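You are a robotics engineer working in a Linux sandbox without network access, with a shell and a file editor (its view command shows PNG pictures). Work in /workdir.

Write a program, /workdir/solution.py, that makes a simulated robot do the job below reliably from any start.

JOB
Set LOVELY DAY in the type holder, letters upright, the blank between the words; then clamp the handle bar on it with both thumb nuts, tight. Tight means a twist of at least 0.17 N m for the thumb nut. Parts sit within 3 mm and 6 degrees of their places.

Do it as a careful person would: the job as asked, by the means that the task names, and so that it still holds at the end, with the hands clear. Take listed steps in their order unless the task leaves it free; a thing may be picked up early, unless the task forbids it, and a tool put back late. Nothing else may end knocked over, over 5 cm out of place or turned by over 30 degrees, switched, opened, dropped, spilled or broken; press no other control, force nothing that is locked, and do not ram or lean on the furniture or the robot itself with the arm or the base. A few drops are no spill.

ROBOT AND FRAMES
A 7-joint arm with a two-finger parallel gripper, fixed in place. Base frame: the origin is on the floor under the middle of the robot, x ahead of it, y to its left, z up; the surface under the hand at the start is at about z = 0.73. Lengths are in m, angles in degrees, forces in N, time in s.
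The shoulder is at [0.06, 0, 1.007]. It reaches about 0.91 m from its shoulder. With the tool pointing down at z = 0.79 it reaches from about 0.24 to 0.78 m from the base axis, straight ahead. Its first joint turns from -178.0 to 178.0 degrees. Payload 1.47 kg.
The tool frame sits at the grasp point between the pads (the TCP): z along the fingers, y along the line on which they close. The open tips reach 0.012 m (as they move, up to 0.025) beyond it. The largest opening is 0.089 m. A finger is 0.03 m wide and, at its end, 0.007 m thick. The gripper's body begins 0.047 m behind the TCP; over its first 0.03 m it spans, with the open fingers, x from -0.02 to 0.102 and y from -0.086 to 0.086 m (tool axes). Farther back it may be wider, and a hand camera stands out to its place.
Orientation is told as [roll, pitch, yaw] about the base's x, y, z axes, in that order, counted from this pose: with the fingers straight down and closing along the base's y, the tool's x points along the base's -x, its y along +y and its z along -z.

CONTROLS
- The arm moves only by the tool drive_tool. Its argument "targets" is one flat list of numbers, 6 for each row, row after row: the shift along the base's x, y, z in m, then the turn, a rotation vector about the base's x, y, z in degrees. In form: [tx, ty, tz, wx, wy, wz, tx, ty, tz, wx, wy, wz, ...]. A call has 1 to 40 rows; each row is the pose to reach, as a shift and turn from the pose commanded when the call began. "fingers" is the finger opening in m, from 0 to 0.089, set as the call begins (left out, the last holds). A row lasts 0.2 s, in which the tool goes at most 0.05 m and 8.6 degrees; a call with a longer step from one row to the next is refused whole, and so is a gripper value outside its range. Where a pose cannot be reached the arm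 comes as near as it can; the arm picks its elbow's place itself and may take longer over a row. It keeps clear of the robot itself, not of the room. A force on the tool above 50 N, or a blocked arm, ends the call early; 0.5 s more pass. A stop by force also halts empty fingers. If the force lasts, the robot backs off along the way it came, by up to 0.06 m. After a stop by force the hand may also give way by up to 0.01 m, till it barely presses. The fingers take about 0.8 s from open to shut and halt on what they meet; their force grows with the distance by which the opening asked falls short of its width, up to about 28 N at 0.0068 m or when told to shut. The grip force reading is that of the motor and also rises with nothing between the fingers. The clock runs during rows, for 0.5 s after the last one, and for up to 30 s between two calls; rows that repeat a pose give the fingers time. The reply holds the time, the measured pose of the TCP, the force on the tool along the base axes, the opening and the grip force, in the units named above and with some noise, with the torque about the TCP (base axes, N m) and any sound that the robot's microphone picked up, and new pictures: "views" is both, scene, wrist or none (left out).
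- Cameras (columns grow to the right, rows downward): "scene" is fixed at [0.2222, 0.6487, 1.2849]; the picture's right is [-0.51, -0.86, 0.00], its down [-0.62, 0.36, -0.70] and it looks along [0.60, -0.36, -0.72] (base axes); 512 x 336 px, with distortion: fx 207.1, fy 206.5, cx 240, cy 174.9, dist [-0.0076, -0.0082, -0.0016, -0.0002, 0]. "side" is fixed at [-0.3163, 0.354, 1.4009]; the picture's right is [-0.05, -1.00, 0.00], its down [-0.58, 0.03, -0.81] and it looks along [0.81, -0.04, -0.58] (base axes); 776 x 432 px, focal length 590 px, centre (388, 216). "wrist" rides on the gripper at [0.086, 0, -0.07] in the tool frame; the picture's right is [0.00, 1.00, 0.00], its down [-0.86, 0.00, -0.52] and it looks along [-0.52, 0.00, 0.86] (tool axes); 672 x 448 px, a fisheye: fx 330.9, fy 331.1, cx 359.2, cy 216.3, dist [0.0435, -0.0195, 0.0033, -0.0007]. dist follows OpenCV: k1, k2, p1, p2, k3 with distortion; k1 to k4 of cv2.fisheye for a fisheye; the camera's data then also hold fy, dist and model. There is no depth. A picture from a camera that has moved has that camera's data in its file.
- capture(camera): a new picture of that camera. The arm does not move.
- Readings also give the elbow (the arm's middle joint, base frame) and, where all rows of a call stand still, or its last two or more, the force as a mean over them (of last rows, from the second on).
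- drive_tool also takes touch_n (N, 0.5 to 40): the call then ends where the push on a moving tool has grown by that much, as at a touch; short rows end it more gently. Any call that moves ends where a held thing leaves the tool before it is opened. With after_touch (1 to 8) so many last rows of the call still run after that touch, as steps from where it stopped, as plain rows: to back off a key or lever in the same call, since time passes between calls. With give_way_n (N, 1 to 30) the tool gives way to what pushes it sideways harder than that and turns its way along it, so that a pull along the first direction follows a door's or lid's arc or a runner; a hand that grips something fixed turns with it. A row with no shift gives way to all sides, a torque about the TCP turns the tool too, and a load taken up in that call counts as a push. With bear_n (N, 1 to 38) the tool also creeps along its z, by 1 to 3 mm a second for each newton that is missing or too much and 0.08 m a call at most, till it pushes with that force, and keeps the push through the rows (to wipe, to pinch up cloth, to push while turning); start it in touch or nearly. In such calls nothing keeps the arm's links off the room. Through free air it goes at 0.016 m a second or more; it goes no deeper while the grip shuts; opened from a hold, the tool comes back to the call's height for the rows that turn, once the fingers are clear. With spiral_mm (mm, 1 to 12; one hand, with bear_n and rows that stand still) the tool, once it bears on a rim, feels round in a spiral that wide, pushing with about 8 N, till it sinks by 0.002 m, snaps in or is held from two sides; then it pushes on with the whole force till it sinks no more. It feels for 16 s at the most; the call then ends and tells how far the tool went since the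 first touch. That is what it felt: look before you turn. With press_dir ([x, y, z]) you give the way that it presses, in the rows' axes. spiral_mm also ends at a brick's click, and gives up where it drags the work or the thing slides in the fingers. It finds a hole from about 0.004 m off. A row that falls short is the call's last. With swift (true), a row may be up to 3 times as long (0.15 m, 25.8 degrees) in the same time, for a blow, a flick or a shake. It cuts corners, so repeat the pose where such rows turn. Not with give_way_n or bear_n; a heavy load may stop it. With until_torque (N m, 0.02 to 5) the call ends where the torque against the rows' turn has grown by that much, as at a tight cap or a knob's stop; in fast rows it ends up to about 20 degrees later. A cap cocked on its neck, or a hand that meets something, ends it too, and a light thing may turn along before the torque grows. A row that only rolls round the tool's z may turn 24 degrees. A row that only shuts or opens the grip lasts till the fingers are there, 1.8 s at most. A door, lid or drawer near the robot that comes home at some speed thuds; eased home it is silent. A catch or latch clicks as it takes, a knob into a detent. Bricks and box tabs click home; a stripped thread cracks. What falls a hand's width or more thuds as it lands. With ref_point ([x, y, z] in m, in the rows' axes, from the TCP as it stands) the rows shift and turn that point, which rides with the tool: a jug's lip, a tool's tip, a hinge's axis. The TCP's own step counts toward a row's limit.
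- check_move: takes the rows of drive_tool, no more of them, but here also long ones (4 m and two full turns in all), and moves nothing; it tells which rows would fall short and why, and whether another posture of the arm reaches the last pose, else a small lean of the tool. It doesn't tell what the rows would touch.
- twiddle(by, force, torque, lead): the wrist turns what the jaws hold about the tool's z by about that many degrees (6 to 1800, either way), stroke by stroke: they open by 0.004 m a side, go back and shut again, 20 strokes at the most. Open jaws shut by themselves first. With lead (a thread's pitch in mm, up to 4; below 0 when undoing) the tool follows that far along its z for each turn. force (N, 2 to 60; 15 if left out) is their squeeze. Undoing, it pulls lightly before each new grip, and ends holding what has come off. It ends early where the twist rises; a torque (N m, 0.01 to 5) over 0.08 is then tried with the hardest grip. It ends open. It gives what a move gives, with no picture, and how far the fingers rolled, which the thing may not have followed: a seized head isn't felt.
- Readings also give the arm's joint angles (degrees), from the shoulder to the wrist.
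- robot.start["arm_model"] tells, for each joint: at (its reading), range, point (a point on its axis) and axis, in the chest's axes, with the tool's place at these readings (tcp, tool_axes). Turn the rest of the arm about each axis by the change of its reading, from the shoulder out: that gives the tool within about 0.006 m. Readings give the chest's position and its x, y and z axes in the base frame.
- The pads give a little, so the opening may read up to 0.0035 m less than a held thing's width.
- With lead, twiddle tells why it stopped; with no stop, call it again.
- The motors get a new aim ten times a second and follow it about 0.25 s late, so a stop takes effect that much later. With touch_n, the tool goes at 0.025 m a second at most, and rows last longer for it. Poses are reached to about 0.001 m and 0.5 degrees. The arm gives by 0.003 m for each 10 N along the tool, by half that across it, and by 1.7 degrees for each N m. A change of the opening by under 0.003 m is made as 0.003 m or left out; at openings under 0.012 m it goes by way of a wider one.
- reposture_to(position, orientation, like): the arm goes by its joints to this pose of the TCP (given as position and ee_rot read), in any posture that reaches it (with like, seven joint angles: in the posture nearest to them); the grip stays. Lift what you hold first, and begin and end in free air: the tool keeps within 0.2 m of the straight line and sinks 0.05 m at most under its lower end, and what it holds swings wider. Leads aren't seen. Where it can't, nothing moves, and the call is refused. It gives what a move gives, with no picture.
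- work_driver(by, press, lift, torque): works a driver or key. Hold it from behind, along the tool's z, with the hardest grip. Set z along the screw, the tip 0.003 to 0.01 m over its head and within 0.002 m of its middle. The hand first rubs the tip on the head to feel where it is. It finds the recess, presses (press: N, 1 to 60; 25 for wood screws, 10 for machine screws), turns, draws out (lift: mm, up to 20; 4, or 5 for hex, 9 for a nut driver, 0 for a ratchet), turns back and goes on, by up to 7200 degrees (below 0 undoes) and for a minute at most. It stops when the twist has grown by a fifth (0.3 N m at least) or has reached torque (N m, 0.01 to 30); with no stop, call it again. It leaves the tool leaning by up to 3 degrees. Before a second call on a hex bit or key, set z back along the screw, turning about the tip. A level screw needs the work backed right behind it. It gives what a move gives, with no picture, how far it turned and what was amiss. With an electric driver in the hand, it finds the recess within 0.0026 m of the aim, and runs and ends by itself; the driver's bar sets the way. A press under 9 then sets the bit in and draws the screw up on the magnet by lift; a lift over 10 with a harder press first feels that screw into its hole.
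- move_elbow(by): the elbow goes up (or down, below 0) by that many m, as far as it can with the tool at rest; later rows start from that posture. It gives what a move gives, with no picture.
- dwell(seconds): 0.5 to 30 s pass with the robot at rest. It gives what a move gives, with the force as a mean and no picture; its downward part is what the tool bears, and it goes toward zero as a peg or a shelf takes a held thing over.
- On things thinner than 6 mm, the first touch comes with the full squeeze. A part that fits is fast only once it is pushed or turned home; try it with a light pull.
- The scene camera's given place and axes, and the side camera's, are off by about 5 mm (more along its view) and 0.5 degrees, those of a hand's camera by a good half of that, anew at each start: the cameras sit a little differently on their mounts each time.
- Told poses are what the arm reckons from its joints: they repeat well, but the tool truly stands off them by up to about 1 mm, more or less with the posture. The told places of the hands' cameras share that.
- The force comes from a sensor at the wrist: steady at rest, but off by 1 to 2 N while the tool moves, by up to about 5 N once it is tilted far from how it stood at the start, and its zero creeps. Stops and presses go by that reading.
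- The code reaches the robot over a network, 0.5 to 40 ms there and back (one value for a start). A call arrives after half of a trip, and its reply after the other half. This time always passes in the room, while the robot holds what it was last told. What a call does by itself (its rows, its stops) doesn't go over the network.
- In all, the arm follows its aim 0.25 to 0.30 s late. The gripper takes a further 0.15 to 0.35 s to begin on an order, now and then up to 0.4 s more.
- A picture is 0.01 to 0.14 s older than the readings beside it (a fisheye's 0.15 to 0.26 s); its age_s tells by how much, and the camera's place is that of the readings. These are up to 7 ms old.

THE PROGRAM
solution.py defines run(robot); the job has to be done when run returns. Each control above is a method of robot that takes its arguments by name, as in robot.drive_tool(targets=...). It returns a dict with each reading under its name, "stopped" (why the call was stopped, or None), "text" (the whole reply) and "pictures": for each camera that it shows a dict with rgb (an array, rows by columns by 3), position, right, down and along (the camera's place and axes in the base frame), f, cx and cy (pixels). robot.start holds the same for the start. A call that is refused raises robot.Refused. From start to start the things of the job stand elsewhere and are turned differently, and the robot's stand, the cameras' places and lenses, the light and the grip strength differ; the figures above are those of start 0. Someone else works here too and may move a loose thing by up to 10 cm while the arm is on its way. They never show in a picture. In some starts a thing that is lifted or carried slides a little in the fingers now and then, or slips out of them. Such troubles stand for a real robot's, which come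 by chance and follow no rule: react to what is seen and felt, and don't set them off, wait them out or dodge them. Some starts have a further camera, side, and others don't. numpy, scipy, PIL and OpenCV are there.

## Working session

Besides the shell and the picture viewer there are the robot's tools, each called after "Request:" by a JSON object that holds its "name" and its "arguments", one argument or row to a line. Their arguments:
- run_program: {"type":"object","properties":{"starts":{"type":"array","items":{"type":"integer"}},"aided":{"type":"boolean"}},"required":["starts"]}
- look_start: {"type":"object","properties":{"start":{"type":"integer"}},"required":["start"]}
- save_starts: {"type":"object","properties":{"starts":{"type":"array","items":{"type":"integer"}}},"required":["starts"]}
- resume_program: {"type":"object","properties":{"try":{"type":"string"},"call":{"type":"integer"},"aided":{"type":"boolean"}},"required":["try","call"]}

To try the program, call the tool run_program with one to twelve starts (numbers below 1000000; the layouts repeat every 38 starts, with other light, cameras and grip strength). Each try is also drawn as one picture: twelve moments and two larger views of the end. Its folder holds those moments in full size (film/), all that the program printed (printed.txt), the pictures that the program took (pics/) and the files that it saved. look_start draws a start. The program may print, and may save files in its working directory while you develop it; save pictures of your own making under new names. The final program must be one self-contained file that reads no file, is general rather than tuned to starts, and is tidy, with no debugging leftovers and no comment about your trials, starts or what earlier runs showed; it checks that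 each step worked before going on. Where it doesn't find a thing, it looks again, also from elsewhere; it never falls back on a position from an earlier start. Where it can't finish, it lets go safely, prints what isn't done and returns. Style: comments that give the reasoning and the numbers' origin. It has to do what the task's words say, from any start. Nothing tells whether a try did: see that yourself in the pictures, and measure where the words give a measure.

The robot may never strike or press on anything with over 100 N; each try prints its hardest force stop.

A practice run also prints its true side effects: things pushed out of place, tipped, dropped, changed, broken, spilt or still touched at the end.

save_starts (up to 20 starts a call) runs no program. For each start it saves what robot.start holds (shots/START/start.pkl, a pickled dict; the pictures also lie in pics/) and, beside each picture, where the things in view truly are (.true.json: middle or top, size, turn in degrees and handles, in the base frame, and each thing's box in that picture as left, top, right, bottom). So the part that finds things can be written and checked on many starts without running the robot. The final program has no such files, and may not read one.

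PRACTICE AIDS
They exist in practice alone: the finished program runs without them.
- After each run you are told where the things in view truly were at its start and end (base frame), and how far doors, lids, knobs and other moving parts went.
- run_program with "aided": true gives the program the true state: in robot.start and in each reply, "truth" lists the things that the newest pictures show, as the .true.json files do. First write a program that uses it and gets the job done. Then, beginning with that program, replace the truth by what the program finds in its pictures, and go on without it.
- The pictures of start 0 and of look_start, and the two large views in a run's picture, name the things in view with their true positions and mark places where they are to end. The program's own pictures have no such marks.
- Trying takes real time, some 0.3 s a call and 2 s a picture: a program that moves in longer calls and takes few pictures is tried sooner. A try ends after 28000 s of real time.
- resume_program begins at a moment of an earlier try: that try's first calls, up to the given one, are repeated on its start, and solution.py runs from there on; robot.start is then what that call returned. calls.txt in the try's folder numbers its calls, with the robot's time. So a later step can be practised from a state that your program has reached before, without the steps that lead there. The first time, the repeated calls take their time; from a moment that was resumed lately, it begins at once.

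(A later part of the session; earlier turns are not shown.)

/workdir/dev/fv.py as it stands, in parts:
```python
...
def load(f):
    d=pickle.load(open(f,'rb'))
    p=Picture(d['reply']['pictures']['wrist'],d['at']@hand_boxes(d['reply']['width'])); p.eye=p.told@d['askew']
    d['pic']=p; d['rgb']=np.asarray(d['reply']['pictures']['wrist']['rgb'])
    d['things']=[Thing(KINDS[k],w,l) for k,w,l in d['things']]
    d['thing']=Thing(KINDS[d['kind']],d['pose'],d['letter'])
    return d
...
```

Request:
{"name": "run_program", "arguments": {
  "starts": [154,189,190,177,192,200,203,204,210,213,223,227],
  "aided": true
}}

```text
start 154: the program ran to its end; ended at 1194 s after 749 calls; force stops 0; side effects: none; picture: runs/048_start154/film.png
truly, at the start (base frame, m): type holder middle [0.553, 0.246, 0.756], turned -45.0 degrees; letter block middle [0.39, 0.275, 0.747], turned 58.0 degrees; letter block middle [0.326, 0.277, 0.747], turned -40.0 degrees; letter block middle [0.273, 0.492, 0.747], turned -27.0 degrees; blank block middle [0.447, 0.181, 0.745], turned 69.0 degrees; letter block middle [0.276, 0.286, 0.747], turned -55.0 degrees; letter block middle [0.576, 0.304, 0.747], turned 153.0 degrees; letter block middle [0.422, 0.22, 0.747], turned 25.0 degrees; letter block middle [0.456, 0.251, 0.747], turned -34.0 degrees; letter block middle [0.239, 0.335, 0.747], turned 103.0 degrees; letter block middle [0.446, 0.568, 0.747], turned -161.0 degrees; handle bar middle [0.634, 0.376, 0.757], turned -22.0 degrees; thumb nut middle [0.547, 0.126, 0.738], turned 136.0 degrees; thumb nut middle [0.824, 0.106, 0.738], turned -174.0 degrees; type rest middle [0.373, 0.426, 0.739], turned -45.0 degrees
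truly, at the end (base frame, m): type holder middle [0.551, 0.244, 0.756], turned -46.0 degrees; letter block middle [0.6, 0.194, 0.748], turned -47.0 degrees; letter block middle [0.614, 0.179, 0.748], turned -46.0 degrees; letter block middle [0.531, 0.265, 0.748], turned -46.0 degrees; blank block middle [0.573, 0.222, 0.749], turned 134.0 degrees; letter block middle [0.489, 0.308, 0.748], turned -46.0 degrees; letter block middle [0.586, 0.208, 0.748], turned -46.0 degrees; letter block middle [0.503, 0.294, 0.748], turned -46.0 degrees; letter block middle [0.559, 0.236, 0.748], turned -46.0 degrees; letter block middle [0.517, 0.279, 0.748], turned -46.0 degrees; letter block middle [0.544, 0.25, 0.748], turned -46.0 degrees; handle bar middle [0.552, 0.244, 0.792], turned 134.0 degrees; thumb nut middle [0.469, 0.328, 0.781], turned -80.0 degrees; thumb nut middle [0.634, 0.159, 0.781], turned -149.0 degrees; type rest middle [0.373, 0.426, 0.739], turned -45.0 degrees; nut block middle [0.709, 0.09, 0.741], turned -45.0 degrees
truly, parts that move: light switch rocker turns from -7 (shut) to 7 (open) degrees: 7 at the start, 7 to 7 on the way, 7 at the end
Mishap: the thumb nut does not go over the stud.
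Mishap: the thumb nut is not in the fingers.
Done: the type is set and clamped.

start 189: the program ran to its end; ended at 942 s after 601 calls; force stops 0; side effects: none; picture: runs/048_start189/film.png
truly, at the start (base frame, m): type holder middle [0.415, -0.108, 0.756], turned 179.0 degrees; letter block middle [0.581, 0.007, 0.747], turned -174.0 degrees; letter block middle [0.601, 0.087, 0.747], turned -115.0 degrees; letter block middle [0.453, -0.276, 0.747], turned -76.0 degrees; blank block middle [0.524, -0.042, 0.745], turned 82.0 degrees; letter block middle [0.504, 0.229, 0.747], turned -62.0 degrees; letter block middle [0.426, -0.317, 0.747], turned -134.0 degrees; letter block middle [0.333, 0.091, 0.747], turned 122.0 degrees; letter block middle [0.638, -0.015, 0.747], turned 13.0 degrees; letter block middle [0.645, -0.187, 0.747], turned 150.0 degrees; letter block middle [0.619, 0.035, 0.747], turned 34.0 degrees; handle bar middle [0.58, -0.167, 0.757], turned -90.0 degrees; thumb nut middle [0.634, -0.284, 0.738], turned -117.0 degrees; thumb nut middle [0.373, -0.308, 0.738], turned 151.0 degrees; nut block middle [0.465, -0.387, 0.741], turned -90.0 degrees; light switch rocker middle [0.686, -0.6, 1.143], turned to 7.0 degrees (shut -7.0, open 7.0)
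truly, at the end (base frame, m): type holder middle [0.414, -0.109, 0.756], turned 178.0 degrees; letter block middle [0.344, -0.107, 0.748], turned 178.0 degrees; letter block middle [0.404, -0.109, 0.748], turned 178.0 degrees; letter block middle [0.444, -0.11, 0.748], turned 178.0 degrees; blank block middle [0.384, -0.108, 0.749], turned -1.0 degrees; letter block middle [0.504, -0.112, 0.748], turned 179.0 degrees; letter block middle [0.364, -0.107, 0.748], turned 179.0 degrees; letter block middle [0.484, -0.111, 0.748], turned 178.0 degrees; letter block middle [0.324, -0.106, 0.748], turned 178.0 degrees; letter block middle [0.464, -0.11, 0.748], turned 178.0 degrees; letter block middle [0.424, -0.109, 0.748], turned 178.0 degrees; handle bar middle [0.415, -0.11, 0.792], turned 178.0 degrees; thumb nut middle [0.296, -0.105, 0.781], turned -53.0 degrees; thumb nut middle [0.532, -0.113, 0.781], turned 55.0 degrees; type rest middle [0.465, 0.088, 0.739], turned -90.0 degrees; nut block middle [0.465, -0.387, 0.741], turned -90.0 degrees
truly, parts that move: light switch rocker turns from -7 (shut) to 7 (open) degrees: 7 at the start, 7 to 7 on the way, 7 at the end
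Done: the type is set and clamped.

start 190: the program ran to its end; ended at 1483 s after 937 calls; force stops 0; side effects: none; picture: runs/048_start190/film.png
truly, at the start (base frame, m): type holder middle [0.574, 0.483, 0.756], turned 140.0 degrees; letter block middle [0.413, 0.355, 0.747], turned -124.0 degrees; letter block middle [0.212, 0.412, 0.747], turned 81.0 degrees; letter block middle [0.505, 0.211, 0.747], turned -73.0 degrees; blank block middle [0.318, 0.277, 0.745], turned 30.0 degrees; letter block middle [0.519, 0.314, 0.747], turned 82.0 degrees; letter block middle [0.398, 0.6, 0.747], turned 88.0 degrees; letter block middle [0.481, 0.284, 0.747], turned -37.0 degrees; letter block middle [0.48, 0.345, 0.747], turned 113.0 degrees; letter block middle [0.251, 0.368, 0.747], turned -81.0 degrees; letter block middle [0.241, 0.594, 0.747], turned 40.0 degrees; handle bar middle [0.564, 0.398, 0.757], turned -45.0 degrees; thumb nut middle [0.74, 0.194, 0.738], turned -135.0 degrees; thumb nut middle [0.607, 0.282, 0.738], turned 85.0 degrees; type rest middle [0.302, 0.497, 0.739], turned -45.0 degrees
truly, at the end (base frame, m): type holder middle [0.543, 0.453, 0.756], turned 135.0 degrees; letter block middle [0.592, 0.404, 0.748], turned -45.0 degrees; letter block middle [0.606, 0.39, 0.748], turned -45.0 degrees; letter block middle [0.521, 0.474, 0.748], turned -44.0 degrees; blank block middle [0.564, 0.433, 0.749], turned 135.0 degrees; letter block middle [0.479, 0.517, 0.748], turned -45.0 degrees; letter block middle [0.578, 0.418, 0.748], turned -45.0 degrees; letter block middle [0.493, 0.503, 0.748], turned -45.0 degrees; letter block middle [0.549, 0.447, 0.748], turned -45.0 degrees; letter block middle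 [0.507, 0.489, 0.748], turned -45.0 degrees; letter block middle [0.536, 0.46, 0.748], turned -45.0 degrees; handle bar middle [0.544, 0.454, 0.792], turned -45.0 degrees; thumb nut middle [0.626, 0.37, 0.781], turned 23.0 degrees; thumb nut middle [0.459, 0.537, 0.781], turned 130.0 degrees; type rest middle [0.302, 0.497, 0.739], turned -45.0 degrees
truly, parts that move: light switch rocker turns from -7 (shut) to 7 (open) degrees: 7 at the start, 7 to 7 on the way, 7 at the end
Done: the type is set and clamped.

start 177: the program ran to its end; ended at 914 s after 613 calls; force stops 0; side effects: none; picture: runs/048_start177/film.png
truly, at the start (base frame, m): type holder middle [0.403, 0.298, 0.756], turned 92.0 degrees; letter block middle [0.257, 0.359, 0.747], turned 9.0 degrees; letter block middle [0.215, 0.454, 0.747], turned 138.0 degrees; letter block middle [0.544, 0.502, 0.747], turned -110.0 degrees; blank block middle [0.206, 0.648, 0.745], turned -45.0 degrees; letter block middle [0.132, 0.54, 0.747], turned -13.0 degrees; letter block middle [0.13, 0.471, 0.747], turned -179.0 degrees; letter block middle [0.426, 0.545, 0.747], turned 128.0 degrees; letter block middle [0.244, 0.409, 0.74], turned -39.0 degrees; letter block middle [0.397, 0.521, 0.747], turned -59.0 degrees; letter block middle [0.312, 0.698, 0.747], turned 31.0 degrees; handle bar middle [0.517, 0.408, 0.757], turned -43.0 degrees; thumb nut middle [0.719, 0.21, 0.738], turned -173.0 degrees; thumb nut middle [0.458, 0.118, 0.75], turned 104.0 degrees; nut block middle [0.513, 0.132, 0.741], turned -64.0 degrees
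truly, at the end (base frame, m): type holder middle [0.401, 0.296, 0.756], turned 91.0 degrees; letter block middle [0.402, 0.226, 0.748], turned -88.0 degrees; letter block middle [0.402, 0.206, 0.748], turned -89.0 degrees; letter block middle [0.4, 0.326, 0.748], turned -89.0 degrees; blank block middle [0.401, 0.266, 0.749], turned -89.0 degrees; letter block middle [0.399, 0.386, 0.748], turned -89.0 degrees; letter block middle [0.402, 0.246, 0.748], turned -89.0 degrees; letter block middle [0.4, 0.366, 0.748], turned -89.0 degrees; letter block middle [0.401, 0.286, 0.748], turned -89.0 degrees; letter block middle [0.4, 0.346, 0.748], turned -88.0 degrees; letter block middle [0.401, 0.306, 0.748], turned -89.0 degrees; handle bar middle [0.402, 0.296, 0.792], turned 91.0 degrees; thumb nut middle [0.399, 0.414, 0.781], turned 145.0 degrees; thumb nut middle [0.403, 0.178, 0.781], turned 173.0 degrees; type rest middle [0.281, 0.552, 0.739], turned -46.0 degrees; nut block middle [0.513, 0.132, 0.741], turned -64.0 degrees
Done: the type is set and clamped.

start 192: the program ran to its end; ended at 921 s after 603 calls; force stops 0; side effects: none; picture: runs/048_start192/film.png
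truly, at the start (base frame, m): type holder middle [0.553, 0.246, 0.756], turned -45.0 degrees; letter block middle [0.39, 0.275, 0.747], turned 58.0 degrees; letter block middle [0.326, 0.277, 0.747], turned -40.0 degrees; letter block middle [0.273, 0.492, 0.747], turned -27.0 degrees; blank block middle [0.447, 0.181, 0.745], turned 69.0 degrees; letter block middle [0.276, 0.286, 0.747], turned -55.0 degrees; letter block middle [0.576, 0.304, 0.747], turned 153.0 degrees; letter block middle [0.422, 0.22, 0.747], turned 25.0 degrees; letter block middle [0.456, 0.251, 0.747], turned -34.0 degrees; letter block middle [0.239, 0.335, 0.747], turned 103.0 degrees; letter block middle [0.446, 0.568, 0.747], turned -161.0 degrees; handle bar middle [0.634, 0.376, 0.757], turned -22.0 degrees; thumb nut middle [0.547, 0.126, 0.738], turned 136.0 degrees; thumb nut middle [0.824, 0.106, 0.738], turned -174.0 degrees; type rest middle [0.373, 0.426, 0.739], turned -45.0 degrees
truly, at the end (base frame, m): type holder middle [0.553, 0.245, 0.756], turned -45.0 degrees; letter block middle [0.602, 0.195, 0.748], turned -46.0 degrees; letter block middle [0.616, 0.18, 0.748], turned -45.0 degrees; letter block middle [0.532, 0.266, 0.748], turned -46.0 degrees; blank block middle [0.574, 0.223, 0.749], turned -45.0 degrees; letter block middle [0.49, 0.309, 0.748], turned -45.0 degrees; letter block middle [0.588, 0.209, 0.748], turned -45.0 degrees; letter block middle [0.504, 0.295, 0.748], turned -46.0 degrees; letter block middle [0.559, 0.238, 0.748], turned -46.0 degrees; letter block middle [0.518, 0.28, 0.748], turned -45.0 degrees; letter block middle [0.546, 0.251, 0.748], turned -46.0 degrees; handle bar middle [0.553, 0.245, 0.792], turned 134.0 degrees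; thumb nut middle [0.47, 0.329, 0.781], turned 160.0 degrees; thumb nut middle [0.635, 0.16, 0.781], turned -156.0 degrees; type rest middle [0.373, 0.426, 0.739], turned -45.0 degrees; nut block middle [0.709, 0.09, 0.741], turned -45.0 degrees
Done: the type is set and clamped.

start 200: the program ran to its end; ended at 957 s after 624 calls; force stops 0; side effects: none; picture: runs/048_start200/film.png
truly, at the start (base frame, m): type holder middle [0.487, 0.305, 0.756], turned -94.0 degrees; letter block middle [0.212, 0.622, 0.747], turned -135.0 degrees; letter block middle [0.282, 0.4, 0.747], turned 122.0 degrees; letter block middle [0.178, 0.463, 0.747], turned -74.0 degrees; blank block middle [0.424, 0.647, 0.745], turned -61.0 degrees; letter block middle [0.242, 0.415, 0.747], turned 160.0 degrees; letter block middle [0.229, 0.583, 0.747], turned -106.0 degrees; letter block middle [0.289, 0.353, 0.747], turned 147.0 degrees; letter block middle [0.642, 0.483, 0.747], turned -25.0 degrees; letter block middle [0.471, 0.62, 0.747], turned 88.0 degrees; letter block middle [0.582, 0.496, 0.747], turned -131.0 degrees; handle bar middle [0.673, 0.351, 0.757], turned 134.0 degrees; thumb nut middle [0.582, 0.129, 0.738], turned -1.0 degrees; thumb nut middle [0.676, 0.214, 0.742], turned -164.0 degrees; type rest middle [0.338, 0.532, 0.739], turned -45.0 degrees
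truly, at the end (base frame, m): type holder middle [0.487, 0.304, 0.756], turned -95.0 degrees; letter block middle [0.481, 0.234, 0.748], turned -95.0 degrees; letter block middle [0.486, 0.294, 0.748], turned -95.0 degrees; letter block middle [0.489, 0.333, 0.748], turned -95.0 degrees; blank block middle [0.484, 0.274, 0.749], turned -95.0 degrees; letter block middle [0.495, 0.393, 0.748], turned -95.0 degrees; letter block middle [0.482, 0.254, 0.748], turned -95.0 degrees; letter block middle [0.493, 0.373, 0.748], turned -95.0 degrees; letter block middle [0.479, 0.214, 0.748], turned -96.0 degrees; letter block middle [0.491, 0.353, 0.748], turned -95.0 degrees; letter block middle [0.488, 0.313, 0.748], turned -95.0 degrees; handle bar middle [0.487, 0.303, 0.792], turned -95.0 degrees; thumb nut middle [0.497, 0.421, 0.781], turned -80.0 degrees; thumb nut middle [0.476, 0.186, 0.781], turned 60.0 degrees; type rest middle [0.338, 0.532, 0.739], turned -45.0 degrees; nut block middle [0.688, 0.174, 0.741], turned -77.0 degrees
Done: the type is set and clamped.

start 203: the program ran to its end; ended at 969 s after 626 calls; force stops 0; side effects: none; picture: runs/048_start203/film.png
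truly, at the start (base frame, m): type holder middle [0.553, 0.316, 0.756], turned -45.0 degrees; letter block middle [0.409, 0.233, 0.747], turned -16.0 degrees; letter block middle [0.277, 0.651, 0.747], turned -129.0 degrees; letter block middle [0.268, 0.392, 0.747], turned -77.0 degrees; blank block middle [0.194, 0.479, 0.745], turned -174.0 degrees; letter block middle [0.481, 0.162, 0.747], turned -157.0 degrees; letter block middle [0.489, 0.212, 0.747], turned 176.0 degrees; letter block middle [0.568, 0.126, 0.747], turned -120.0 degrees; letter block middle [0.32, 0.602, 0.74], turned -154.0 degrees; letter block middle [0.456, 0.324, 0.747], turned 9.0 degrees; letter block middle [0.244, 0.436, 0.747], turned 89.0 degrees; handle bar middle [0.552, 0.523, 0.757], turned -56.0 degrees; thumb nut middle [0.784, 0.289, 0.738], turned 120.0 degrees; thumb nut middle [0.514, 0.267, 0.738], turned 29.0 degrees
truly, at the end (base frame, m): type holder middle [0.552, 0.315, 0.756], turned -45.0 degrees; letter block middle [0.601, 0.265, 0.748], turned -46.0 degrees; letter block middle [0.615, 0.251, 0.748], turned -45.0 degrees; letter block middle [0.53, 0.336, 0.748], turned -46.0 degrees; blank block middle [0.573, 0.293, 0.749], turned -45.0 degrees; letter block middle [0.489, 0.379, 0.748], turned -46.0 degrees; letter block middle [0.586, 0.279, 0.748], turned -45.0 degrees; letter block middle [0.503, 0.365, 0.748], turned -45.0 degrees; letter block middle [0.558, 0.308, 0.748], turned -46.0 degrees; letter block middle [0.517, 0.35, 0.748], turned -45.0 degrees; letter block middle [0.544, 0.322, 0.748], turned -46.0 degrees; handle bar middle [0.553, 0.315, 0.792], turned -45.0 degrees; thumb nut middle [0.635, 0.231, 0.781], turned 136.0 degrees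; thumb nut middle [0.469, 0.399, 0.781], turned 122.0 degrees; type rest middle [0.373, 0.497, 0.739], turned -45.0 degrees; nut block middle [0.709, 0.161, 0.741], turned -45.0 degrees
Done: the type is set and clamped.

start 204: the program ran to its end; ended at 1055 s after 681 calls; force stops 0; side effects: none; picture: runs/048_start204/film.png
truly, at the start (base frame, m): type holder middle [0.622, 0.233, 0.756], turned -51.0 degrees; letter block middle [0.444, 0.186, 0.747], turned -21.0 degrees; letter block middle [0.387, 0.229, 0.747], turned -113.0 degrees; letter block middle [0.377, 0.549, 0.747], turned -45.0 degrees; blank block middle [0.483, 0.219, 0.745], turned -95.0 degrees; letter block middle [0.497, 0.471, 0.738], turned 81.0 degrees; letter block middle [0.312, 0.446, 0.747], turned 14.0 degrees; letter block middle [0.414, 0.604, 0.747], turned 63.0 degrees; letter block middle [0.739, 0.205, 0.747], turned -143.0 degrees; letter block middle [0.606, 0.133, 0.747], turned 158.0 degrees; letter block middle [0.656, 0.438, 0.747], turned 68.0 degrees; handle bar middle [0.539, 0.475, 0.757], turned 129.0 degrees; thumb nut middle [0.469, 0.11, 0.738], turned 149.0 degrees; thumb nut middle [0.769, -0.014, 0.738], turned 110.0 degrees; type rest middle [0.432, 0.369, 0.739], turned -44.0 degrees; tall trunk card middle [-0.089, 0.643, 0.843], turned -45.0 degrees
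truly, at the end (base frame, m): type holder middle [0.621, 0.231, 0.756], turned -51.0 degrees; letter block middle [0.665, 0.176, 0.748], turned -51.0 degrees; letter block middle [0.677, 0.16, 0.748], turned -51.0 degrees; letter block middle [0.602, 0.254, 0.748], turned -52.0 degrees; blank block middle [0.639, 0.207, 0.749], turned -51.0 degrees; letter block middle [0.565, 0.301, 0.748], turned -51.0 degrees; letter block middle [0.652, 0.192, 0.748], turned -52.0 degrees; letter block middle [0.577, 0.285, 0.748], turned -51.0 degrees; letter block middle [0.627, 0.223, 0.748], turned -52.0 degrees; letter block middle [0.589, 0.269, 0.748], turned -51.0 degrees; letter block middle [0.614, 0.238, 0.748], turned -52.0 degrees; handle bar middle [0.622, 0.231, 0.792], turned 129.0 degrees; thumb nut middle [0.694, 0.139, 0.781], turned 166.0 degrees; thumb nut middle [0.547, 0.323, 0.781], turned -95.0 degrees; type rest middle [0.432, 0.369, 0.739], turned -44.0 degrees; nut block middle [0.744, 0.055, 0.741], turned -45.0 degrees
Done: the type is set and clamped.

start 210: the program ran to its end; ended at 1291 s after 786 calls; force stops 0; side effects: none; picture: runs/048_start210/film.png
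truly, at the start (base frame, m): type holder middle [0.439, -0.14, 0.756], turned -97.0 degrees; letter block middle [0.311, -0.003, 0.747], turned 64.0 degrees; letter block middle [0.638, -0.016, 0.747], turned 124.0 degrees; letter block middle [0.337, 0.201, 0.747], turned -17.0 degrees; blank block middle [0.599, -0.102, 0.745], turned -23.0 degrees; letter block middle [0.296, -0.046, 0.747], turned 160.0 degrees; letter block middle [0.368, 0.018, 0.747], turned 30.0 degrees; letter block middle [0.636, 0.138, 0.747], turned 158.0 degrees; letter block middle [0.539, 0.266, 0.747], turned 174.0 degrees; letter block middle [0.366, -0.075, 0.747], turned 164.0 degrees; letter block middle [0.6, 0.075, 0.738], turned -8.0 degrees; handle bar middle [0.548, -0.104, 0.757], turned -89.0 degrees; thumb nut middle [0.309, -0.174, 0.738], turned 60.0 degrees; thumb nut middle [0.467, -0.387, 0.75], turned -37.0 degrees; type rest middle [0.465, 0.138, 0.739], turned -90.0 degrees
truly, at the end (base frame, m): type holder middle [0.438, -0.14, 0.756], turned -97.0 degrees; letter block middle [0.429, -0.21, 0.748], turned -97.0 degrees; letter block middle [0.427, -0.23, 0.748], turned -97.0 degrees; letter block middle [0.441, -0.111, 0.748], turned -97.0 degrees; blank block middle [0.434, -0.17, 0.749], turned 83.0 degrees; letter block middle [0.439, -0.131, 0.748], turned -97.0 degrees; letter block middle [0.431, -0.19, 0.748], turned -97.0 degrees; letter block middle [0.446, -0.071, 0.748], turned -97.0 degrees; letter block middle [0.436, -0.15, 0.748], turned -97.0 degrees; letter block middle [0.444, -0.091, 0.748], turned -97.0 degrees; letter block middle [0.448, -0.051, 0.748], turned -97.0 degrees; handle bar middle [0.438, -0.14, 0.792], turned 83.0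 degrees; thumb nut middle [0.452, -0.023, 0.781], turned 174.0 degrees; thumb nut middle [0.423, -0.257, 0.781], turned -180.0 degrees; type rest middle [0.465, 0.138, 0.739], turned -90.0 degrees; nut block middle [0.478, -0.381, 0.741], turned -114.0 degrees
Mishap: the held thing left the tool.
Mishap: the held thing left the tool.
Done: the type is set and clamped.

start 213: the program ran to its end; ended at 1018 s after 636 calls; force stops 0; side effects: none; picture: runs/048_start213/film.png
truly, at the start (base frame, m): type holder middle [0.589, 0.219, 0.756], turned -44.0 degrees; letter block middle [0.466, 0.226, 0.747], turned 13.0 degrees; letter block middle [0.665, 0.303, 0.747], turned -107.0 degrees; letter block middle [0.244, 0.39, 0.747], turned 116.0 degrees; blank block middle [0.266, 0.425, 0.745], turned -179.0 degrees; letter block middle [0.513, 0.521, 0.747], turned 68.0 degrees; letter block middle [0.639, 0.266, 0.747], turned -54.0 degrees; letter block middle [0.623, 0.337, 0.747], turned -118.0 degrees; letter block middle [0.441, 0.159, 0.747], turned -140.0 degrees; letter block middle [0.336, 0.529, 0.747], turned 62.0 degrees; letter block middle [0.709, 0.267, 0.747], turned 16.0 degrees; handle bar middle [0.655, 0.4, 0.757], turned -50.0 degrees; thumb nut middle [0.484, 0.175, 0.738], turned -158.0 degrees; thumb nut middle [0.702, 0.204, 0.738], turned 142.0 degrees; type rest middle [0.408, 0.391, 0.739], turned -45.0 degrees; tall trunk card middle [-0.089, 0.643, 0.843], turned -45.0 degrees
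truly, at the end (base frame, m): type holder middle [0.588, 0.218, 0.756], turned -44.0 degrees; letter block middle [0.639, 0.17, 0.748], turned -43.0 degrees; letter block middle [0.653, 0.156, 0.748], turned -44.0 degrees; letter block middle [0.566, 0.239, 0.748], turned -43.0 degrees; blank block middle [0.61, 0.198, 0.749], turned 137.0 degrees; letter block middle [0.523, 0.28, 0.748], turned -43.0 degrees; letter block middle [0.624, 0.184, 0.748], turned -43.0 degrees; letter block middle [0.537, 0.267, 0.748], turned -43.0 degrees; letter block middle [0.595, 0.211, 0.748], turned -43.0 degrees; letter block middle [0.552, 0.252, 0.748], turned -44.0 degrees; letter block middle [0.58, 0.225, 0.748], turned -43.0 degrees; handle bar middle [0.588, 0.219, 0.792], turned 136.0 degrees; thumb nut middle [0.673, 0.137, 0.781], turned 136.0 degrees; thumb nut middle [0.503, 0.3, 0.781], turned 167.0 degrees; type rest middle [0.408, 0.391, 0.739], turned -45.0 degrees; nut block middle [0.744, 0.055, 0.741], turned -45.0 degrees
Mishap: the held thing left the tool.
Done: the type is set and clamped.

start 223: the program ran to its end; ended at 946 s after 608 calls; force stops 0; side effects: none; picture: runs/048_start223/film.png
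truly, at the start (base frame, m): type holder middle [0.518, 0.352, 0.756], turned -45.0 degrees; letter block middle [0.395, 0.306, 0.747], turned 20.0 degrees; letter block middle [0.373, 0.353, 0.747], turned 36.0 degrees; letter block middle [0.199, 0.582, 0.747], turned -99.0 degrees; blank block middle [0.289, 0.681, 0.745], turned 125.0 degrees; letter block middle [0.41, 0.451, 0.747], turned -50.0 degrees; letter block middle [0.55, 0.552, 0.747], turned -66.0 degrees; letter block middle [0.537, 0.241, 0.747], turned -104.0 degrees; letter block middle [0.245, 0.398, 0.747], turned 170.0 degrees; letter block middle [0.277, 0.366, 0.747], turned 60.0 degrees; letter block middle [0.401, 0.393, 0.747], turned -47.0 degrees; handle bar middle [0.607, 0.434, 0.757], turned -45.0 degrees; thumb nut middle [0.561, 0.201, 0.738], turned 153.0 degrees; thumb nut middle [0.631, 0.505, 0.738], turned -44.0 degrees; type rest middle [0.338, 0.532, 0.739], turned -45.0 degrees
truly, at the end (base frame, m): type holder middle [0.518, 0.351, 0.756], turned -46.0 degrees; letter block middle [0.567, 0.302, 0.748], turned -46.0 degrees; letter block middle [0.525, 0.344, 0.748], turned -45.0 degrees; letter block middle [0.497, 0.373, 0.748], turned -46.0 degrees; blank block middle [0.539, 0.33, 0.749], turned 135.0 degrees; letter block middle [0.455, 0.416, 0.748], turned -46.0 degrees; letter block middle [0.553, 0.316, 0.748], turned -45.0 degrees; letter block middle [0.469, 0.401, 0.748], turned -46.0 degrees; letter block middle [0.581, 0.287, 0.748], turned -45.0 degrees; letter block middle [0.483, 0.387, 0.748], turned -45.0 degrees; letter block middle [0.511, 0.358, 0.748], turned -45.0 degrees; handle bar middle [0.519, 0.351, 0.792], turned 134.0 degrees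; thumb nut middle [0.435, 0.435, 0.781], turned 107.0 degrees; thumb nut middle [0.6, 0.267, 0.781], turned -97.0 degrees; type rest middle [0.338, 0.532, 0.739], turned -45.0 degrees; nut block middle [0.674, 0.196, 0.741], turned -45.0 degrees
truly, parts that move: light switch rocker turns from -7 (shut) to 7 (open) degrees: 7 at the start, 7 to 7 on the way, 7 at the end
Done: the type is set and clamped.

start 227: the program ran to its end; ended at 981 s after 642 calls; force stops 0; side effects: none; picture: runs/048_start227/film.png
truly, at the start (base frame, m): type holder middle [0.415, -0.108, 0.756], turned 179.0 degrees; letter block middle [0.581, 0.007, 0.747], turned -174.0 degrees; letter block middle [0.601, 0.087, 0.747], turned -115.0 degrees; letter block middle [0.453, -0.276, 0.747], turned -76.0 degrees; blank block middle [0.524, -0.042, 0.745], turned 82.0 degrees; letter block middle [0.504, 0.229, 0.747], turned -62.0 degrees; letter block middle [0.426, -0.317, 0.747], turned -134.0 degrees; letter block middle [0.333, 0.091, 0.747], turned 122.0 degrees; letter block middle [0.638, -0.015, 0.747], turned 13.0 degrees; letter block middle [0.645, -0.187, 0.747], turned 150.0 degrees; letter block middle [0.619, 0.035, 0.747], turned 34.0 degrees; handle bar middle [0.58, -0.167, 0.757], turned -90.0 degrees; thumb nut middle [0.634, -0.284, 0.738], turned -117.0 degrees; thumb nut middle [0.373, -0.308, 0.738], turned 151.0 degrees; nut block middle [0.465, -0.387, 0.741], turned -90.0 degrees
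truly, at the end (base frame, m): type holder middle [0.413, -0.108, 0.756], turned 178.0 degrees; letter block middle [0.343, -0.105, 0.748], turned 178.0 degrees; letter block middle [0.403, -0.107, 0.748], turned 178.0 degrees; letter block middle [0.443, -0.109, 0.748], turned 178.0 degrees; blank block middle [0.383, -0.107, 0.749], turned -2.0 degrees; letter block middle [0.503, -0.111, 0.748], turned 178.0 degrees; letter block middle [0.363, -0.106, 0.748], turned 178.0 degrees; letter block middle [0.483, -0.111, 0.748], turned 178.0 degrees; letter block middle [0.323, -0.105, 0.748], turned 178.0 degrees; letter block middle [0.463, -0.11, 0.748], turned 178.0 degrees; letter block middle [0.423, -0.108, 0.748], turned 178.0 degrees; handle bar middle [0.414, -0.109, 0.792], turned -2.0 degrees; thumb nut middle [0.295, -0.104, 0.781], turned -98.0 degrees; thumb nut middle [0.531, -0.112, 0.781], turned 152.0 degrees; type rest middle [0.465, 0.088, 0.739], turned -90.0 degrees; nut block middle [0.465, -0.387, 0.741], turned -90.0 degrees
truly, parts that move: light switch rocker turns from -7 (shut) to 7 (open) degrees: 7 at the start, 7 to 7 on the way, 7 at the end
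Done: the type is set and clamped.
```

```bash
cd /workdir; cp -r dev/parts dev/parts_048; python3 -c "
import json
for t in json.load(open('shots/0/pics/000_side.true.json'))[:4]: print(t)
"; ls start0 start0/pics; ls -d look* 2>/dev/null; python3 -c "
from PIL import Image
im=Image.open('/workdir/start0/pics/000_side.png'); print(im.size); im.resize((im.width*2,im.height*2),Image.LANCZOS).save('/tmp/a.png')"
```

```text
start0:
pics

start0/pics:
000_scene.json
000_scene.png
000_side.json
000_side.png
000_wrist.json
000_wrist.png
(776, 432)Traceback (most recent call last):
  File "<string>", line 3, in <module>
    for t in json.load(open('shots/0/pics/000_side.true.json'))[:4]: print(t)
             ~~~~~~~~~~~~~~~~~~~~~~~~~~~~~~~~~~~~~~~~~~~~~~~~~~^^^^
KeyError: slice(None, 4, None)
```

View /tmp/a.png

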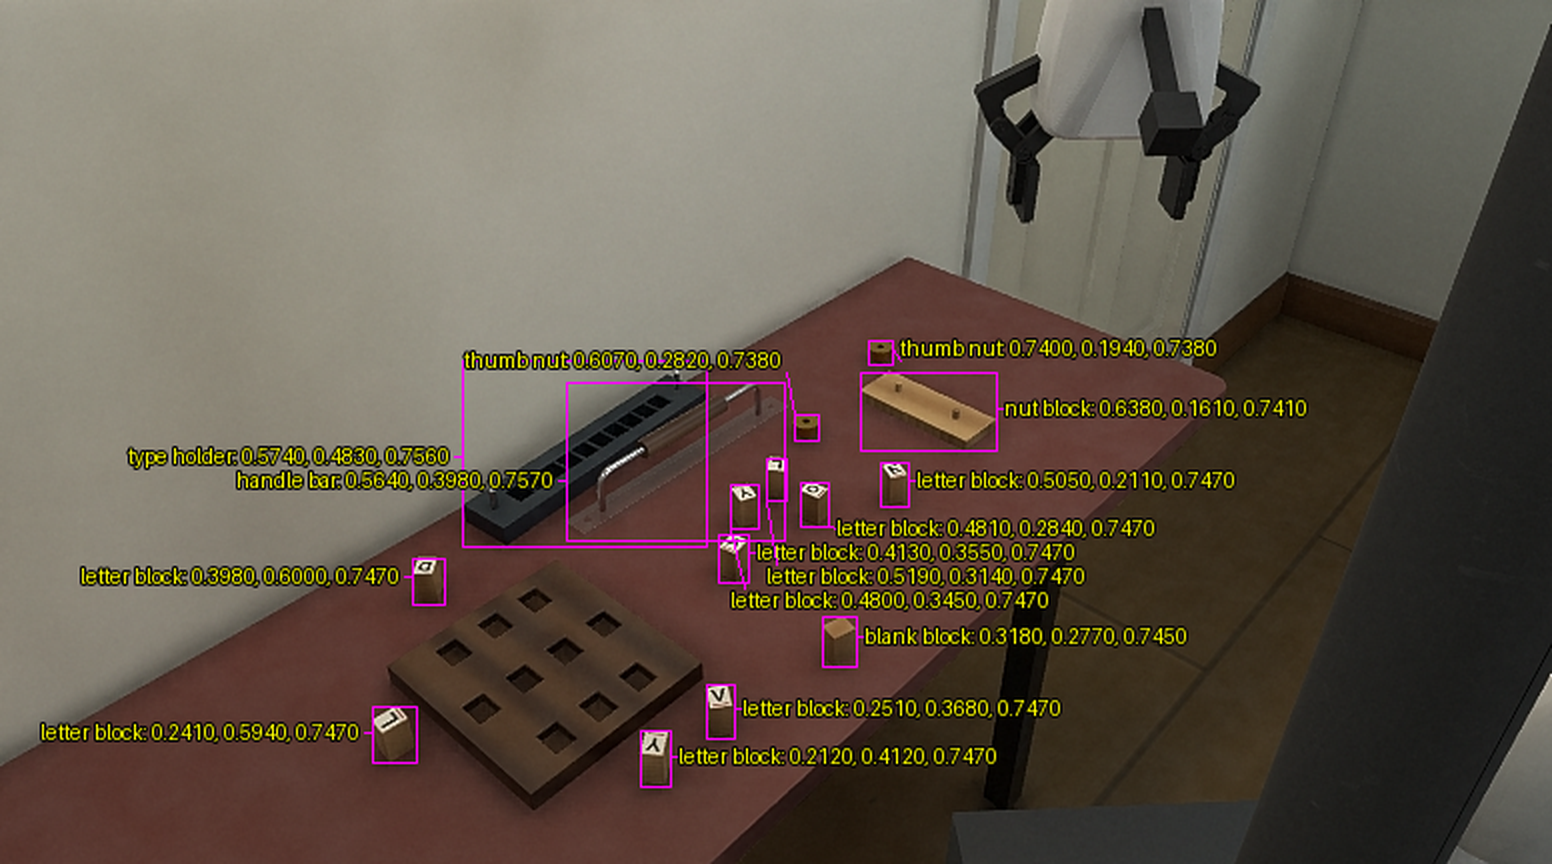

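View /workdir/runs/048_start190/film.png

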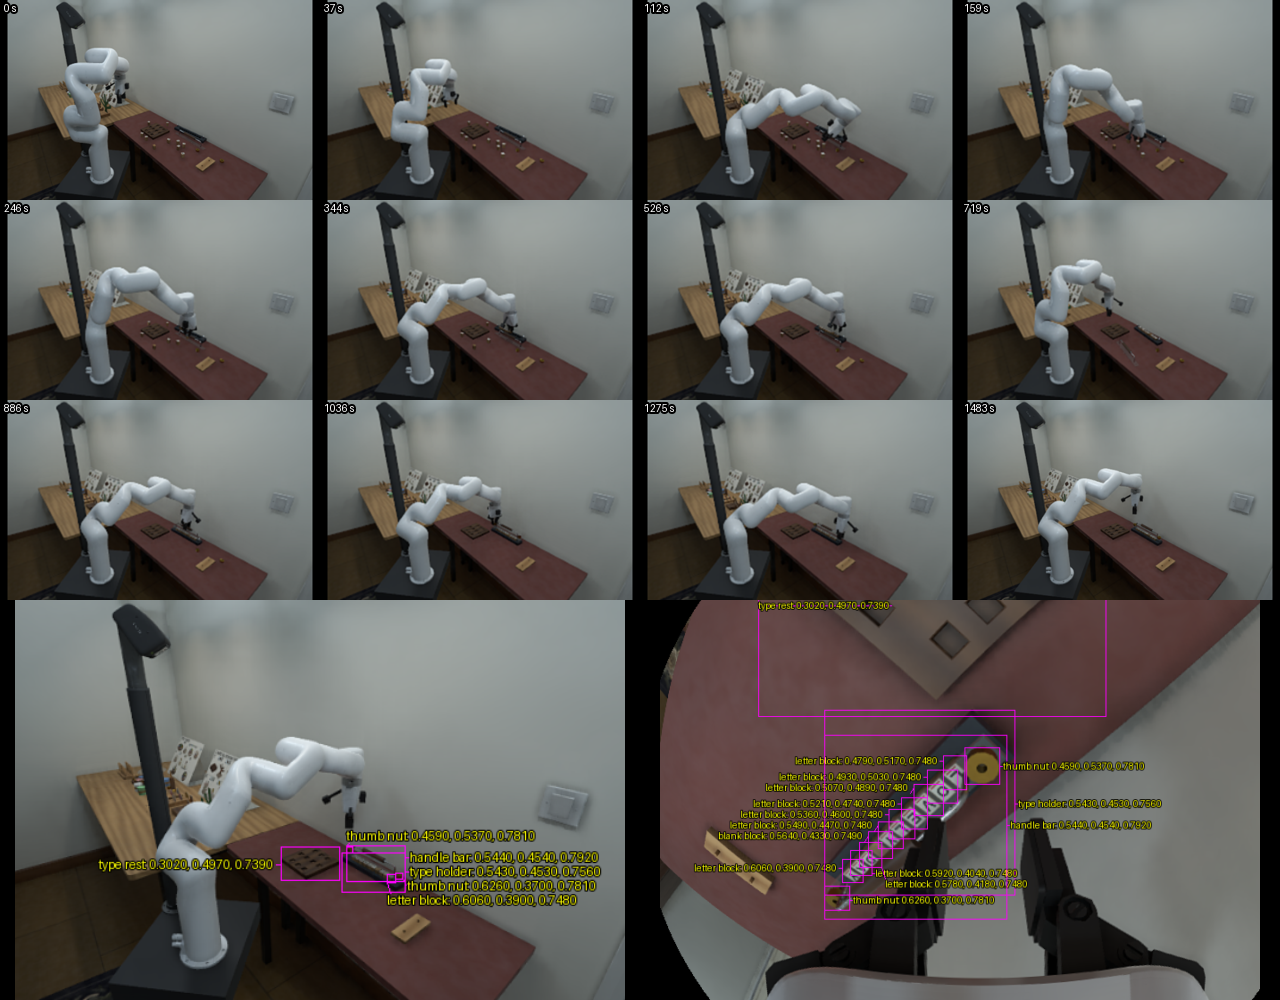

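```bash
cd /workdir/runs; for d in 048_*; do echo "$d: $(grep TURNED $d/trace.txt | awk '{printf "%s/%s(F%s) ", $3,$(NF-2),$NF}') | $(grep -cE 'leant' $d/trace.txt) leant $(grep -c SHORT $d/trace.txt) short $(grep -c REFUSED $d/trace.txt) ref $(grep -c NOWAY $d/trace.txt) noway $(grep -c PRESS $d/trace.txt) press; $(grep SOUND $d/trace.txt | cut -c14-60 | tr '\n' ';')"; done; grep -A75 "PICK nut" 048_start154/trace.txt | cut -c1-150 | grep -v twists | head -100
```

```text
048_start154: -1/0.04(F2.8) 1/0.01(F3.5) 1/0.11(F3.6) -1/0.27(F6.0) 1/0.31(F2.0) -1/0.27(F3.4)  | 0 leant 1 short 0 ref 0 noway 2 press; 
048_start177: -1/0.04(F4.5) 1/0.03(F3.7) 1/0.14(F4.3) -1/0.26(F5.1) 1/0.26(F3.5) -1/0.27(F3.2)  | 0 leant 0 short 0 ref 0 noway 3 press; 
048_start189: -1/0.03(F3.1) 1/0.04(F3.8) 1/0.13(F4.5) -1/0.28(F4.6) 1/0.30(F4.9) -1/0.28(F4.3)  | 0 leant 0 short 0 ref 0 noway 3 press; 
048_start190: -1/0.02(F3.8) 1/0.04(F3.4) 1/0.10(F3.9) -1/0.26(F6.6) 1/0.34(F3.0) -1/0.28(F5.4)  | 0 leant 0 short 0 ref 0 noway 13 press; 
048_start192: -1/0.03(F2.6) 1/0.03(F3.5) 1/0.15(F4.9) -1/0.26(F4.5) 1/0.27(F2.8) -1/0.29(F2.5)  | 0 leant 1 short 0 ref 0 noway 12 press; 
048_start200: -1/0.03(F2.9) 1/0.03(F3.6) 1/0.11(F4.9) -1/0.26(F5.0) 1/0.37(F2.5) -1/0.28(F2.1)  | 0 leant 0 short 0 ref 0 noway 2 press; 
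048_start203: -1/0.02(F4.6) 1/0.03(F4.1) 1/0.13(F5.0) -1/0.29(F4.6) 1/0.29(F2.8) -1/0.26(F3.1)  | 0 leant 0 short 0 ref 0 noway 4 press; 
048_start204: -1/0.03(F3.8) 1/0.04(F2.8) 1/0.10(F4.2) -1/0.26(F5.2) 1/0.35(F3.5) -1/0.27(F3.1)  | 0 leant 0 short 0 ref 0 noway 7 press; 
048_start210: -1/0.02(F2.7) 1/0.03(F3.8) 1/0.11(F4.9) -1/0.26(F3.6) 1/0.36(F3.5) -1/0.28(F1.9)  | 0 leant 0 short 0 ref 0 noway 6 press; 
048_start213: -1/0.04(F3.4) 1/0.03(F4.0) 1/0.12(F5.1) -1/0.32(F4.5) 1/0.29(F0.7) -1/0.31(F1.9)  | 0 leant 0 short 0 ref 0 noway 1 press; 
048_start223: -1/0.03(F4.7) 1/0.03(F2.9) 1/0.11(F4.6) -1/0.27(F5.5) 1/0.33(F6.2) -1/0.31(F4.0)  | 0 leant 1 short 0 ref 0 noway 7 press; 
048_start227: -1/0.02(F3.1) 1/0.03(F5.1) 1/0.13(F5.8) -1/0.26(F3.7) 1/0.26(F1.2) -1/0.30(F3.4)  | 0 leant 0 short 0 ref 0 noway 1 press; 
  418 PICK nut [547.4 125.6 738.5] tilt 0 grip [ 0.0 -0.0 22.5] w 24
  425    refit nut m 0.68 d [-0.1  0.0  0.0] r [0.0 0.0 0.0] ERR [ 0.3 -0.4  0.5] yaw 0 tilt 0/0
  430    lower short 0.1 xy [ 0.1 -0.1] tilt 0 [-0.4 -0.2 -0.1] 
  437    held nut ERR [ 0.1 -0.6  0.1] yaw 0 tilt 0/0 toolx [-0.6  0.8  0.0]
  437    refit holder m 0.45 d [0.2 0.2 0.0] r [0.0 0.0 0.0] ERR [ 0.7 -0.2  0.0] yaw 0 tilt 0/0
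  440    lower short -0.4 xy [ 0.1 -0.3] tilt 0 [-0.2  0.0 -0.3] 
  442    lower short 0.5 xy [-0.2  0.5] tilt 0 [-1.4  0.8  0.1] stopped in row 5: the force on the tool 
  446    refit nut m 0.73 d [ 1.0 -0.8  0.0] r [0.0 0.0 0.0] ERR [ 0.2 -0.1 -0.0] yaw 0 tilt 0/0
  446 PICK nut [824.3 105.5 738.5] tilt 12 grip [-5.1 -0.0 22.3] w 24
  459    refit nut m 0.54 d [0.4 0.5 0.0] r [0.0 0.0 0.0] ERR [0.7 0.1 0.5] yaw 0 tilt 0/0
  464    lower short -0.4 xy [-0.0  0.3] tilt 12 [-0.4  0.0 -0.2] 
  474    held nut ERR [ 0.1 -0.0  0.4] yaw 0 tilt 0/0 toolx [ 0.9 -0.4 -0.2]
  474    refit holder m 0.46 d [-0.2  0.1  0.0] r [0.0 0.0 0.0] ERR [ 0.5 -0.1  0.0] yaw 0 tilt 0/0
  476    lower short -0.1 xy [ 0.3 -0.1] tilt 12 [ 0.0 -0.1 -0.1] 
  478    lower short 3.1 xy [-0.7 -0.0] tilt 12 [-0.3  0.2  0.3] stopped in row 5: the force on the tool 
  478    SHORT [3.7 0.1 3.7] [ 0.1 -0.6  0.0] {} [11.8 43.4  0.8 77.7  7.4 67.9 34.0] []
  480    lower short -3.1 xy [-1.9 -0.1] tilt 12 [ 2.8 -0.1  1.4] 
  481    lower short 3.5 xy [-3.0 -1.9] tilt 12 [ 3.3 -0.9 -3.7] stopped in row 3: the force on the tool 
  483    lower short 3.2 xy [0.4 1.5] tilt 12 [-0.3 -0.2 -0.3] 
  485    lower short 7.4 xy [0.3 1.7] tilt 12 [-0.2  0.0  0.3] stopped in row 5: the force on the tool 
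  486    lower short 0.0 xy [-0.3  0.1] tilt 12 [-0.2  0.0 -0.4] 
  488    lower short 7.4 xy [0.2 0.0] tilt 12 [-0.6  0.0  0.4] stopped in row 5: the force on the tool 
  490    lower short 0.3 xy [-0.2 -0.0] tilt 12 [ 0.0  0.1 -0.4] 
  491    lower short 7.6 xy [ 0.4 -0.1] tilt 12 [-0.2 -0.2  0.5] stopped in row 5: the force on the tool 
  493    lower short 0.0 xy [-0.5 -0.0] tilt 12 [-0.4 -0.1 -0.3] 
  494    lower short 7.4 xy [-0.3  0.2] tilt 12 [-0.3  0.1  0.4] stopped in row 5: the force on the tool 
  496    lower short -0.4 xy [-0.2 -0.1] tilt 12 [-0.1 -0.1 -0.4] 
  497    lower short 7.3 xy [ 0.0 -0.2] tilt 12 [-0.3 -0.1  0.2] stopped in row 5: the force on the tool 
  499    lower short 0.4 xy [-0.6 -0.4] tilt 12 [-0.2  0.0 -0.6] 
  500    lower short 7.5 xy [-0.2 -0.3] tilt 12 [-0.1 -0.2  0.6] stopped in row 5: the force on the tool 
  502    lower short -0.8 xy [-0.7  0.1] tilt 12 [-0.1 -0.2 -0.4] 
  503    lower short 7.4 xy [0.3 0.3] tilt 12 [-0.2 -0.3  0.3] stopped in row 5: the force on the tool 
  505    lower short 0.1 xy [-0.6  0.3] tilt 12 [-0.1  0.0 -0.4] 
  506    lower short 7.4 xy [-0.1  0.4] tilt 12 [ 0.0 -0.2  0.3] stopped in row 5: the force on the tool 
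  508    lower short -0.4 xy [-0.3  0.1] tilt 12 [-0.1 -0.4 -0.4] 
  509    lower short 7.2 xy [-0.2  0.1] tilt 12 [-0.2 -0.3  0.5] stopped in row 5: the force on the tool 
  511    lower short 0.2 xy [ 0.2 -0.2] tilt 12 [-0.3 -0.2 -0.5] 
  512    lower short 7.3 xy [0.1 0.1] tilt 12 [-0.7 -0.4  0.4] stopped in row 5: the force on the tool 
  514    lower short 0.0 xy [-0.3  0.1] tilt 12 [-0.3 -0.1 -0.5] 
  516    lower short 5.5 xy [-0.7 -0.5] tilt 12 [-0.8 -0.4 -0.6] stopped in row 5: the force on the tool 
  517    lower short 0.9 xy [0.6 0.4] tilt 12 [ 0.0 -0.3 -0.3] 
  519    lower short 7.3 xy [1.0 0.5] tilt 12 [-0.6 -0.3  0.8] stopped in row 5: the force on the tool 
  520    lower short 0.0 xy [-0.4 -0.7] tilt 12 [ 0.0 -0.2 -0.5] 
  522    lower short 7.3 xy [-0.4 -0.4] tilt 12 [-0.4 -0.2  0.5] stopped in row 5: the force on the tool 
  523    lower short -0.1 xy [-0.2 -0.4] tilt 12 [-0.3 -0.1 -0.5] 
  525    lower short 7.2 xy [ 0.2 -0.3] tilt 12 [-0.6 -0.3  0.6] stopped in row 5: the force on the tool 
  526    lower short -0.5 xy [-0.8  0.0] tilt 12 [-0.3 -0.3 -0.3] 
  528    lower short 7.1 xy [0.1 0.2] tilt 12 [-0.6 -0.2  0.6] stopped in row 5: the force on the tool 
  530    lower short 0.1 xy [-0.2  0.3] tilt 12 [-0.3 -0.1 -0.3] 
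  531    lower short 5.9 xy [-0.5 -0.2] tilt 12 [-0.4 -0.8  0.1] stopped in row 5: the force on the tool 
  532    lower short -0.3 xy [-0.5  0.3] tilt 12 [-0.4 -0.2 -0.3] 
  534    lower short 7.2 xy [0.1 0.8] tilt 12 [-0.5 -0.3  0.4] stopped in row 6: the force on the tool 
  536    lower short -0.5 xy [ 0.2 -1.0] tilt 12 [-0.2 -0.2 -0.5] 
  537    lower short 7.2 xy [ 0.2 -0.1] tilt 12 [-0.3 -0.3  0.2] stopped in row 5: the force on the tool 
  539    lower short 0.5 xy [-0.3 -0.5] tilt 12 [-0.3 -0.1 -0.4] 
  540    lower short 5.6 xy [-0.6 -0.3] tilt 12 [-0.3 -0.1 -0.3] stopped in row 5: the force on the tool 
  542    lower short 0.3 xy [0.5 0.1] tilt 12 [-0.6 -0.4 -0.5] 
  544    lower short 6.9 xy [ 0.8 -0.1] tilt 12 [-0.3 -0.2  0.4] stopped in row 5: the force on the tool 
  545    lower short -0.1 xy [-0.4  0.6] tilt 12 [-0.1 -0.1 -0.5] 
  547    lower short 7.2 xy [-0.3  0.5] tilt 12 [-0.5 -0.1  0.3] stopped in row 5: the force on the tool 
  548    lower short -0.6 xy [ 0.1 -0.7] tilt 12 [-0.3 -0.3 -0.1] 
  550    lower short 7.0 xy [ 0.3 -0.5] tilt 12 [-0.2 -0.1  0.2] stopped in row 5: the force on the tool 
  551    lower short -0.1 xy [-0.7  0.3] tilt 12 [-0.3 -0.3 -0.3] 
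  553    lower short 6.9 xy [0.1 0.3] tilt 12 [-0.3  0.0  0.4] stopped in row 5: the force on the tool 
  554 LET GO 0.0233 None | the thumb nut does not go over the stud
  638 SURVEY 15 holder rest block bar O L V D A Y L E Y nut nut
  638 PICK nut [825.6 105.9 738.5] tilt 12 grip [ 5.1  0.0 22.3] w 24
  678    refit nut m 0.64 d [-0.1  0.7  0.0] r [0.0 0.0 0.0] ERR [-0.5 -0.3  0.5] yaw 0 tilt 0/0
  682    lower short -0.5 xy [-0.2  0.0] tilt 12 [-0.5 -0.2 -0.8] 
  684 LET GO 0.0 None | the thumb nut is not in the fingers
  750 SURVEY 15 holder rest block bar Y V O A L E L D Y nut nut
  750 PICK nut [766.9  38.4 738.5] tilt 0 grip [ 0.0 -0.0 22.5] w 24
  788    refit nut m 0.74 d [0.5 0.1 0.0] r [0.0 0.0 0.0] ERR [ 0.4 -0.5  0.5] yaw 0 tilt 0/0
  793    lower short 0.3 xy [ 0.3 -0.5] tilt 0 [-0.9  0.1 -0.5] 
  804    held nut ERR [-0.4  0.3 -0.7] yaw 0 tilt 0/0 toolx [-0.7  0.7  0.0]
  804    refit holder m 0.49 d [ 1.3 -0.9  0.0] r [0.0 0.0 0.0] ERR [ 1.2 -1.6  0.0] yaw 1 tilt 0/0
  806    lower short -0.4 xy [-0.1  0.0] tilt 0 [-0.8 -0.3 -1.2] 
  808    lower short 4.8 xy [0.6 0.1] tilt 0 [-1.4 -0.4 -0.1] stopped in row 5: the force on the tool 
  809    lower short -0.3 xy [-0.6  0.1] tilt 0 [-1.0 -0.4 -1.2] 
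  811    lower short 1.3 xy [-0.2  0.5] tilt 0 [-0.7  0.0 -0.7] stopped in row 5: the force on the tool 
  815    refit nut m 0.67 d [-1.4  1.8  0.0] r [0.0 0.0 0.0] ERR [ 0.3 -0.5  0.0] yaw 0 tilt 0/0
  815    stroke tilt 0 half 45
  821    refit nut m 0.62 d [-2.3  1.3  0.0] r [0.0 0.0 0.0] ERR [-1.3  0.3 -0.0] yaw 0 tilt 0/0
  823    lower short -0.1 xy [-0.4 -0.1] tilt 0 [-0.8 -0.2 -0.5] 
  898 TURNED -1 1675 0.10 {'step': 90} 0.04 maxF 2.8 
  898    stroke tilt 0 half 45
  906    refit nut m 0.67 d [-1.5  1.9  0.0] r [0.0 0.0 0.0] ERR [ 0.2 -0.5  0.0] yaw 0 tilt 0/0
  909    lower short -0.2 xy [-0.6 -0.2] tilt 0 [-0.9 -0.2 -0.6] 
  989 TURNED 1 1692 0.10 {'step': 90} 0.01 maxF 3.5 
  989    stroke tilt 0 half 45
  992    refit nut m 0.69 d [-0.2 -0.2  0.0] r [0.0 0.0 0.0] ERR [-0.1  0.3  0.5] yaw 0 tilt 0/0
  995    lower short -0.1 xy [-0.2  0.1] tilt 0 [-0.9 -0.6 -0.5] 
 1086 TURNED 1 1200 0.10 {'step': 7.5} 0.11 maxF 3.6 
 1086    stroke tilt 0 half 45
 1095    refit nut m 0.64 d [ 0.7 -1.2  0.0] r [0.0 0.0 0.0] ERR [0.4 0.1 0.5] yaw 0 tilt 0/0
 1098    lower short 0.3 xy [0.3 0.1] tilt 0 [-1.0 -0.6 -0.6] 
 1152 TURNED -1 1200 0.26 {'step': 7.5} 0.27 maxF 6.0 
 1152    stroke tilt 0 half 45
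 1160    refit nut m 0.68 d [-1.0 -1.2  0.0] r [0.0 0.0 0.0] ERR [-0.0  0.0  0.3] yaw 0 tilt 0/0
 1163    lower short -0.3 xy [-0.1  0.3] tilt 0 [-1.0 -0.3 -0.6] 
```

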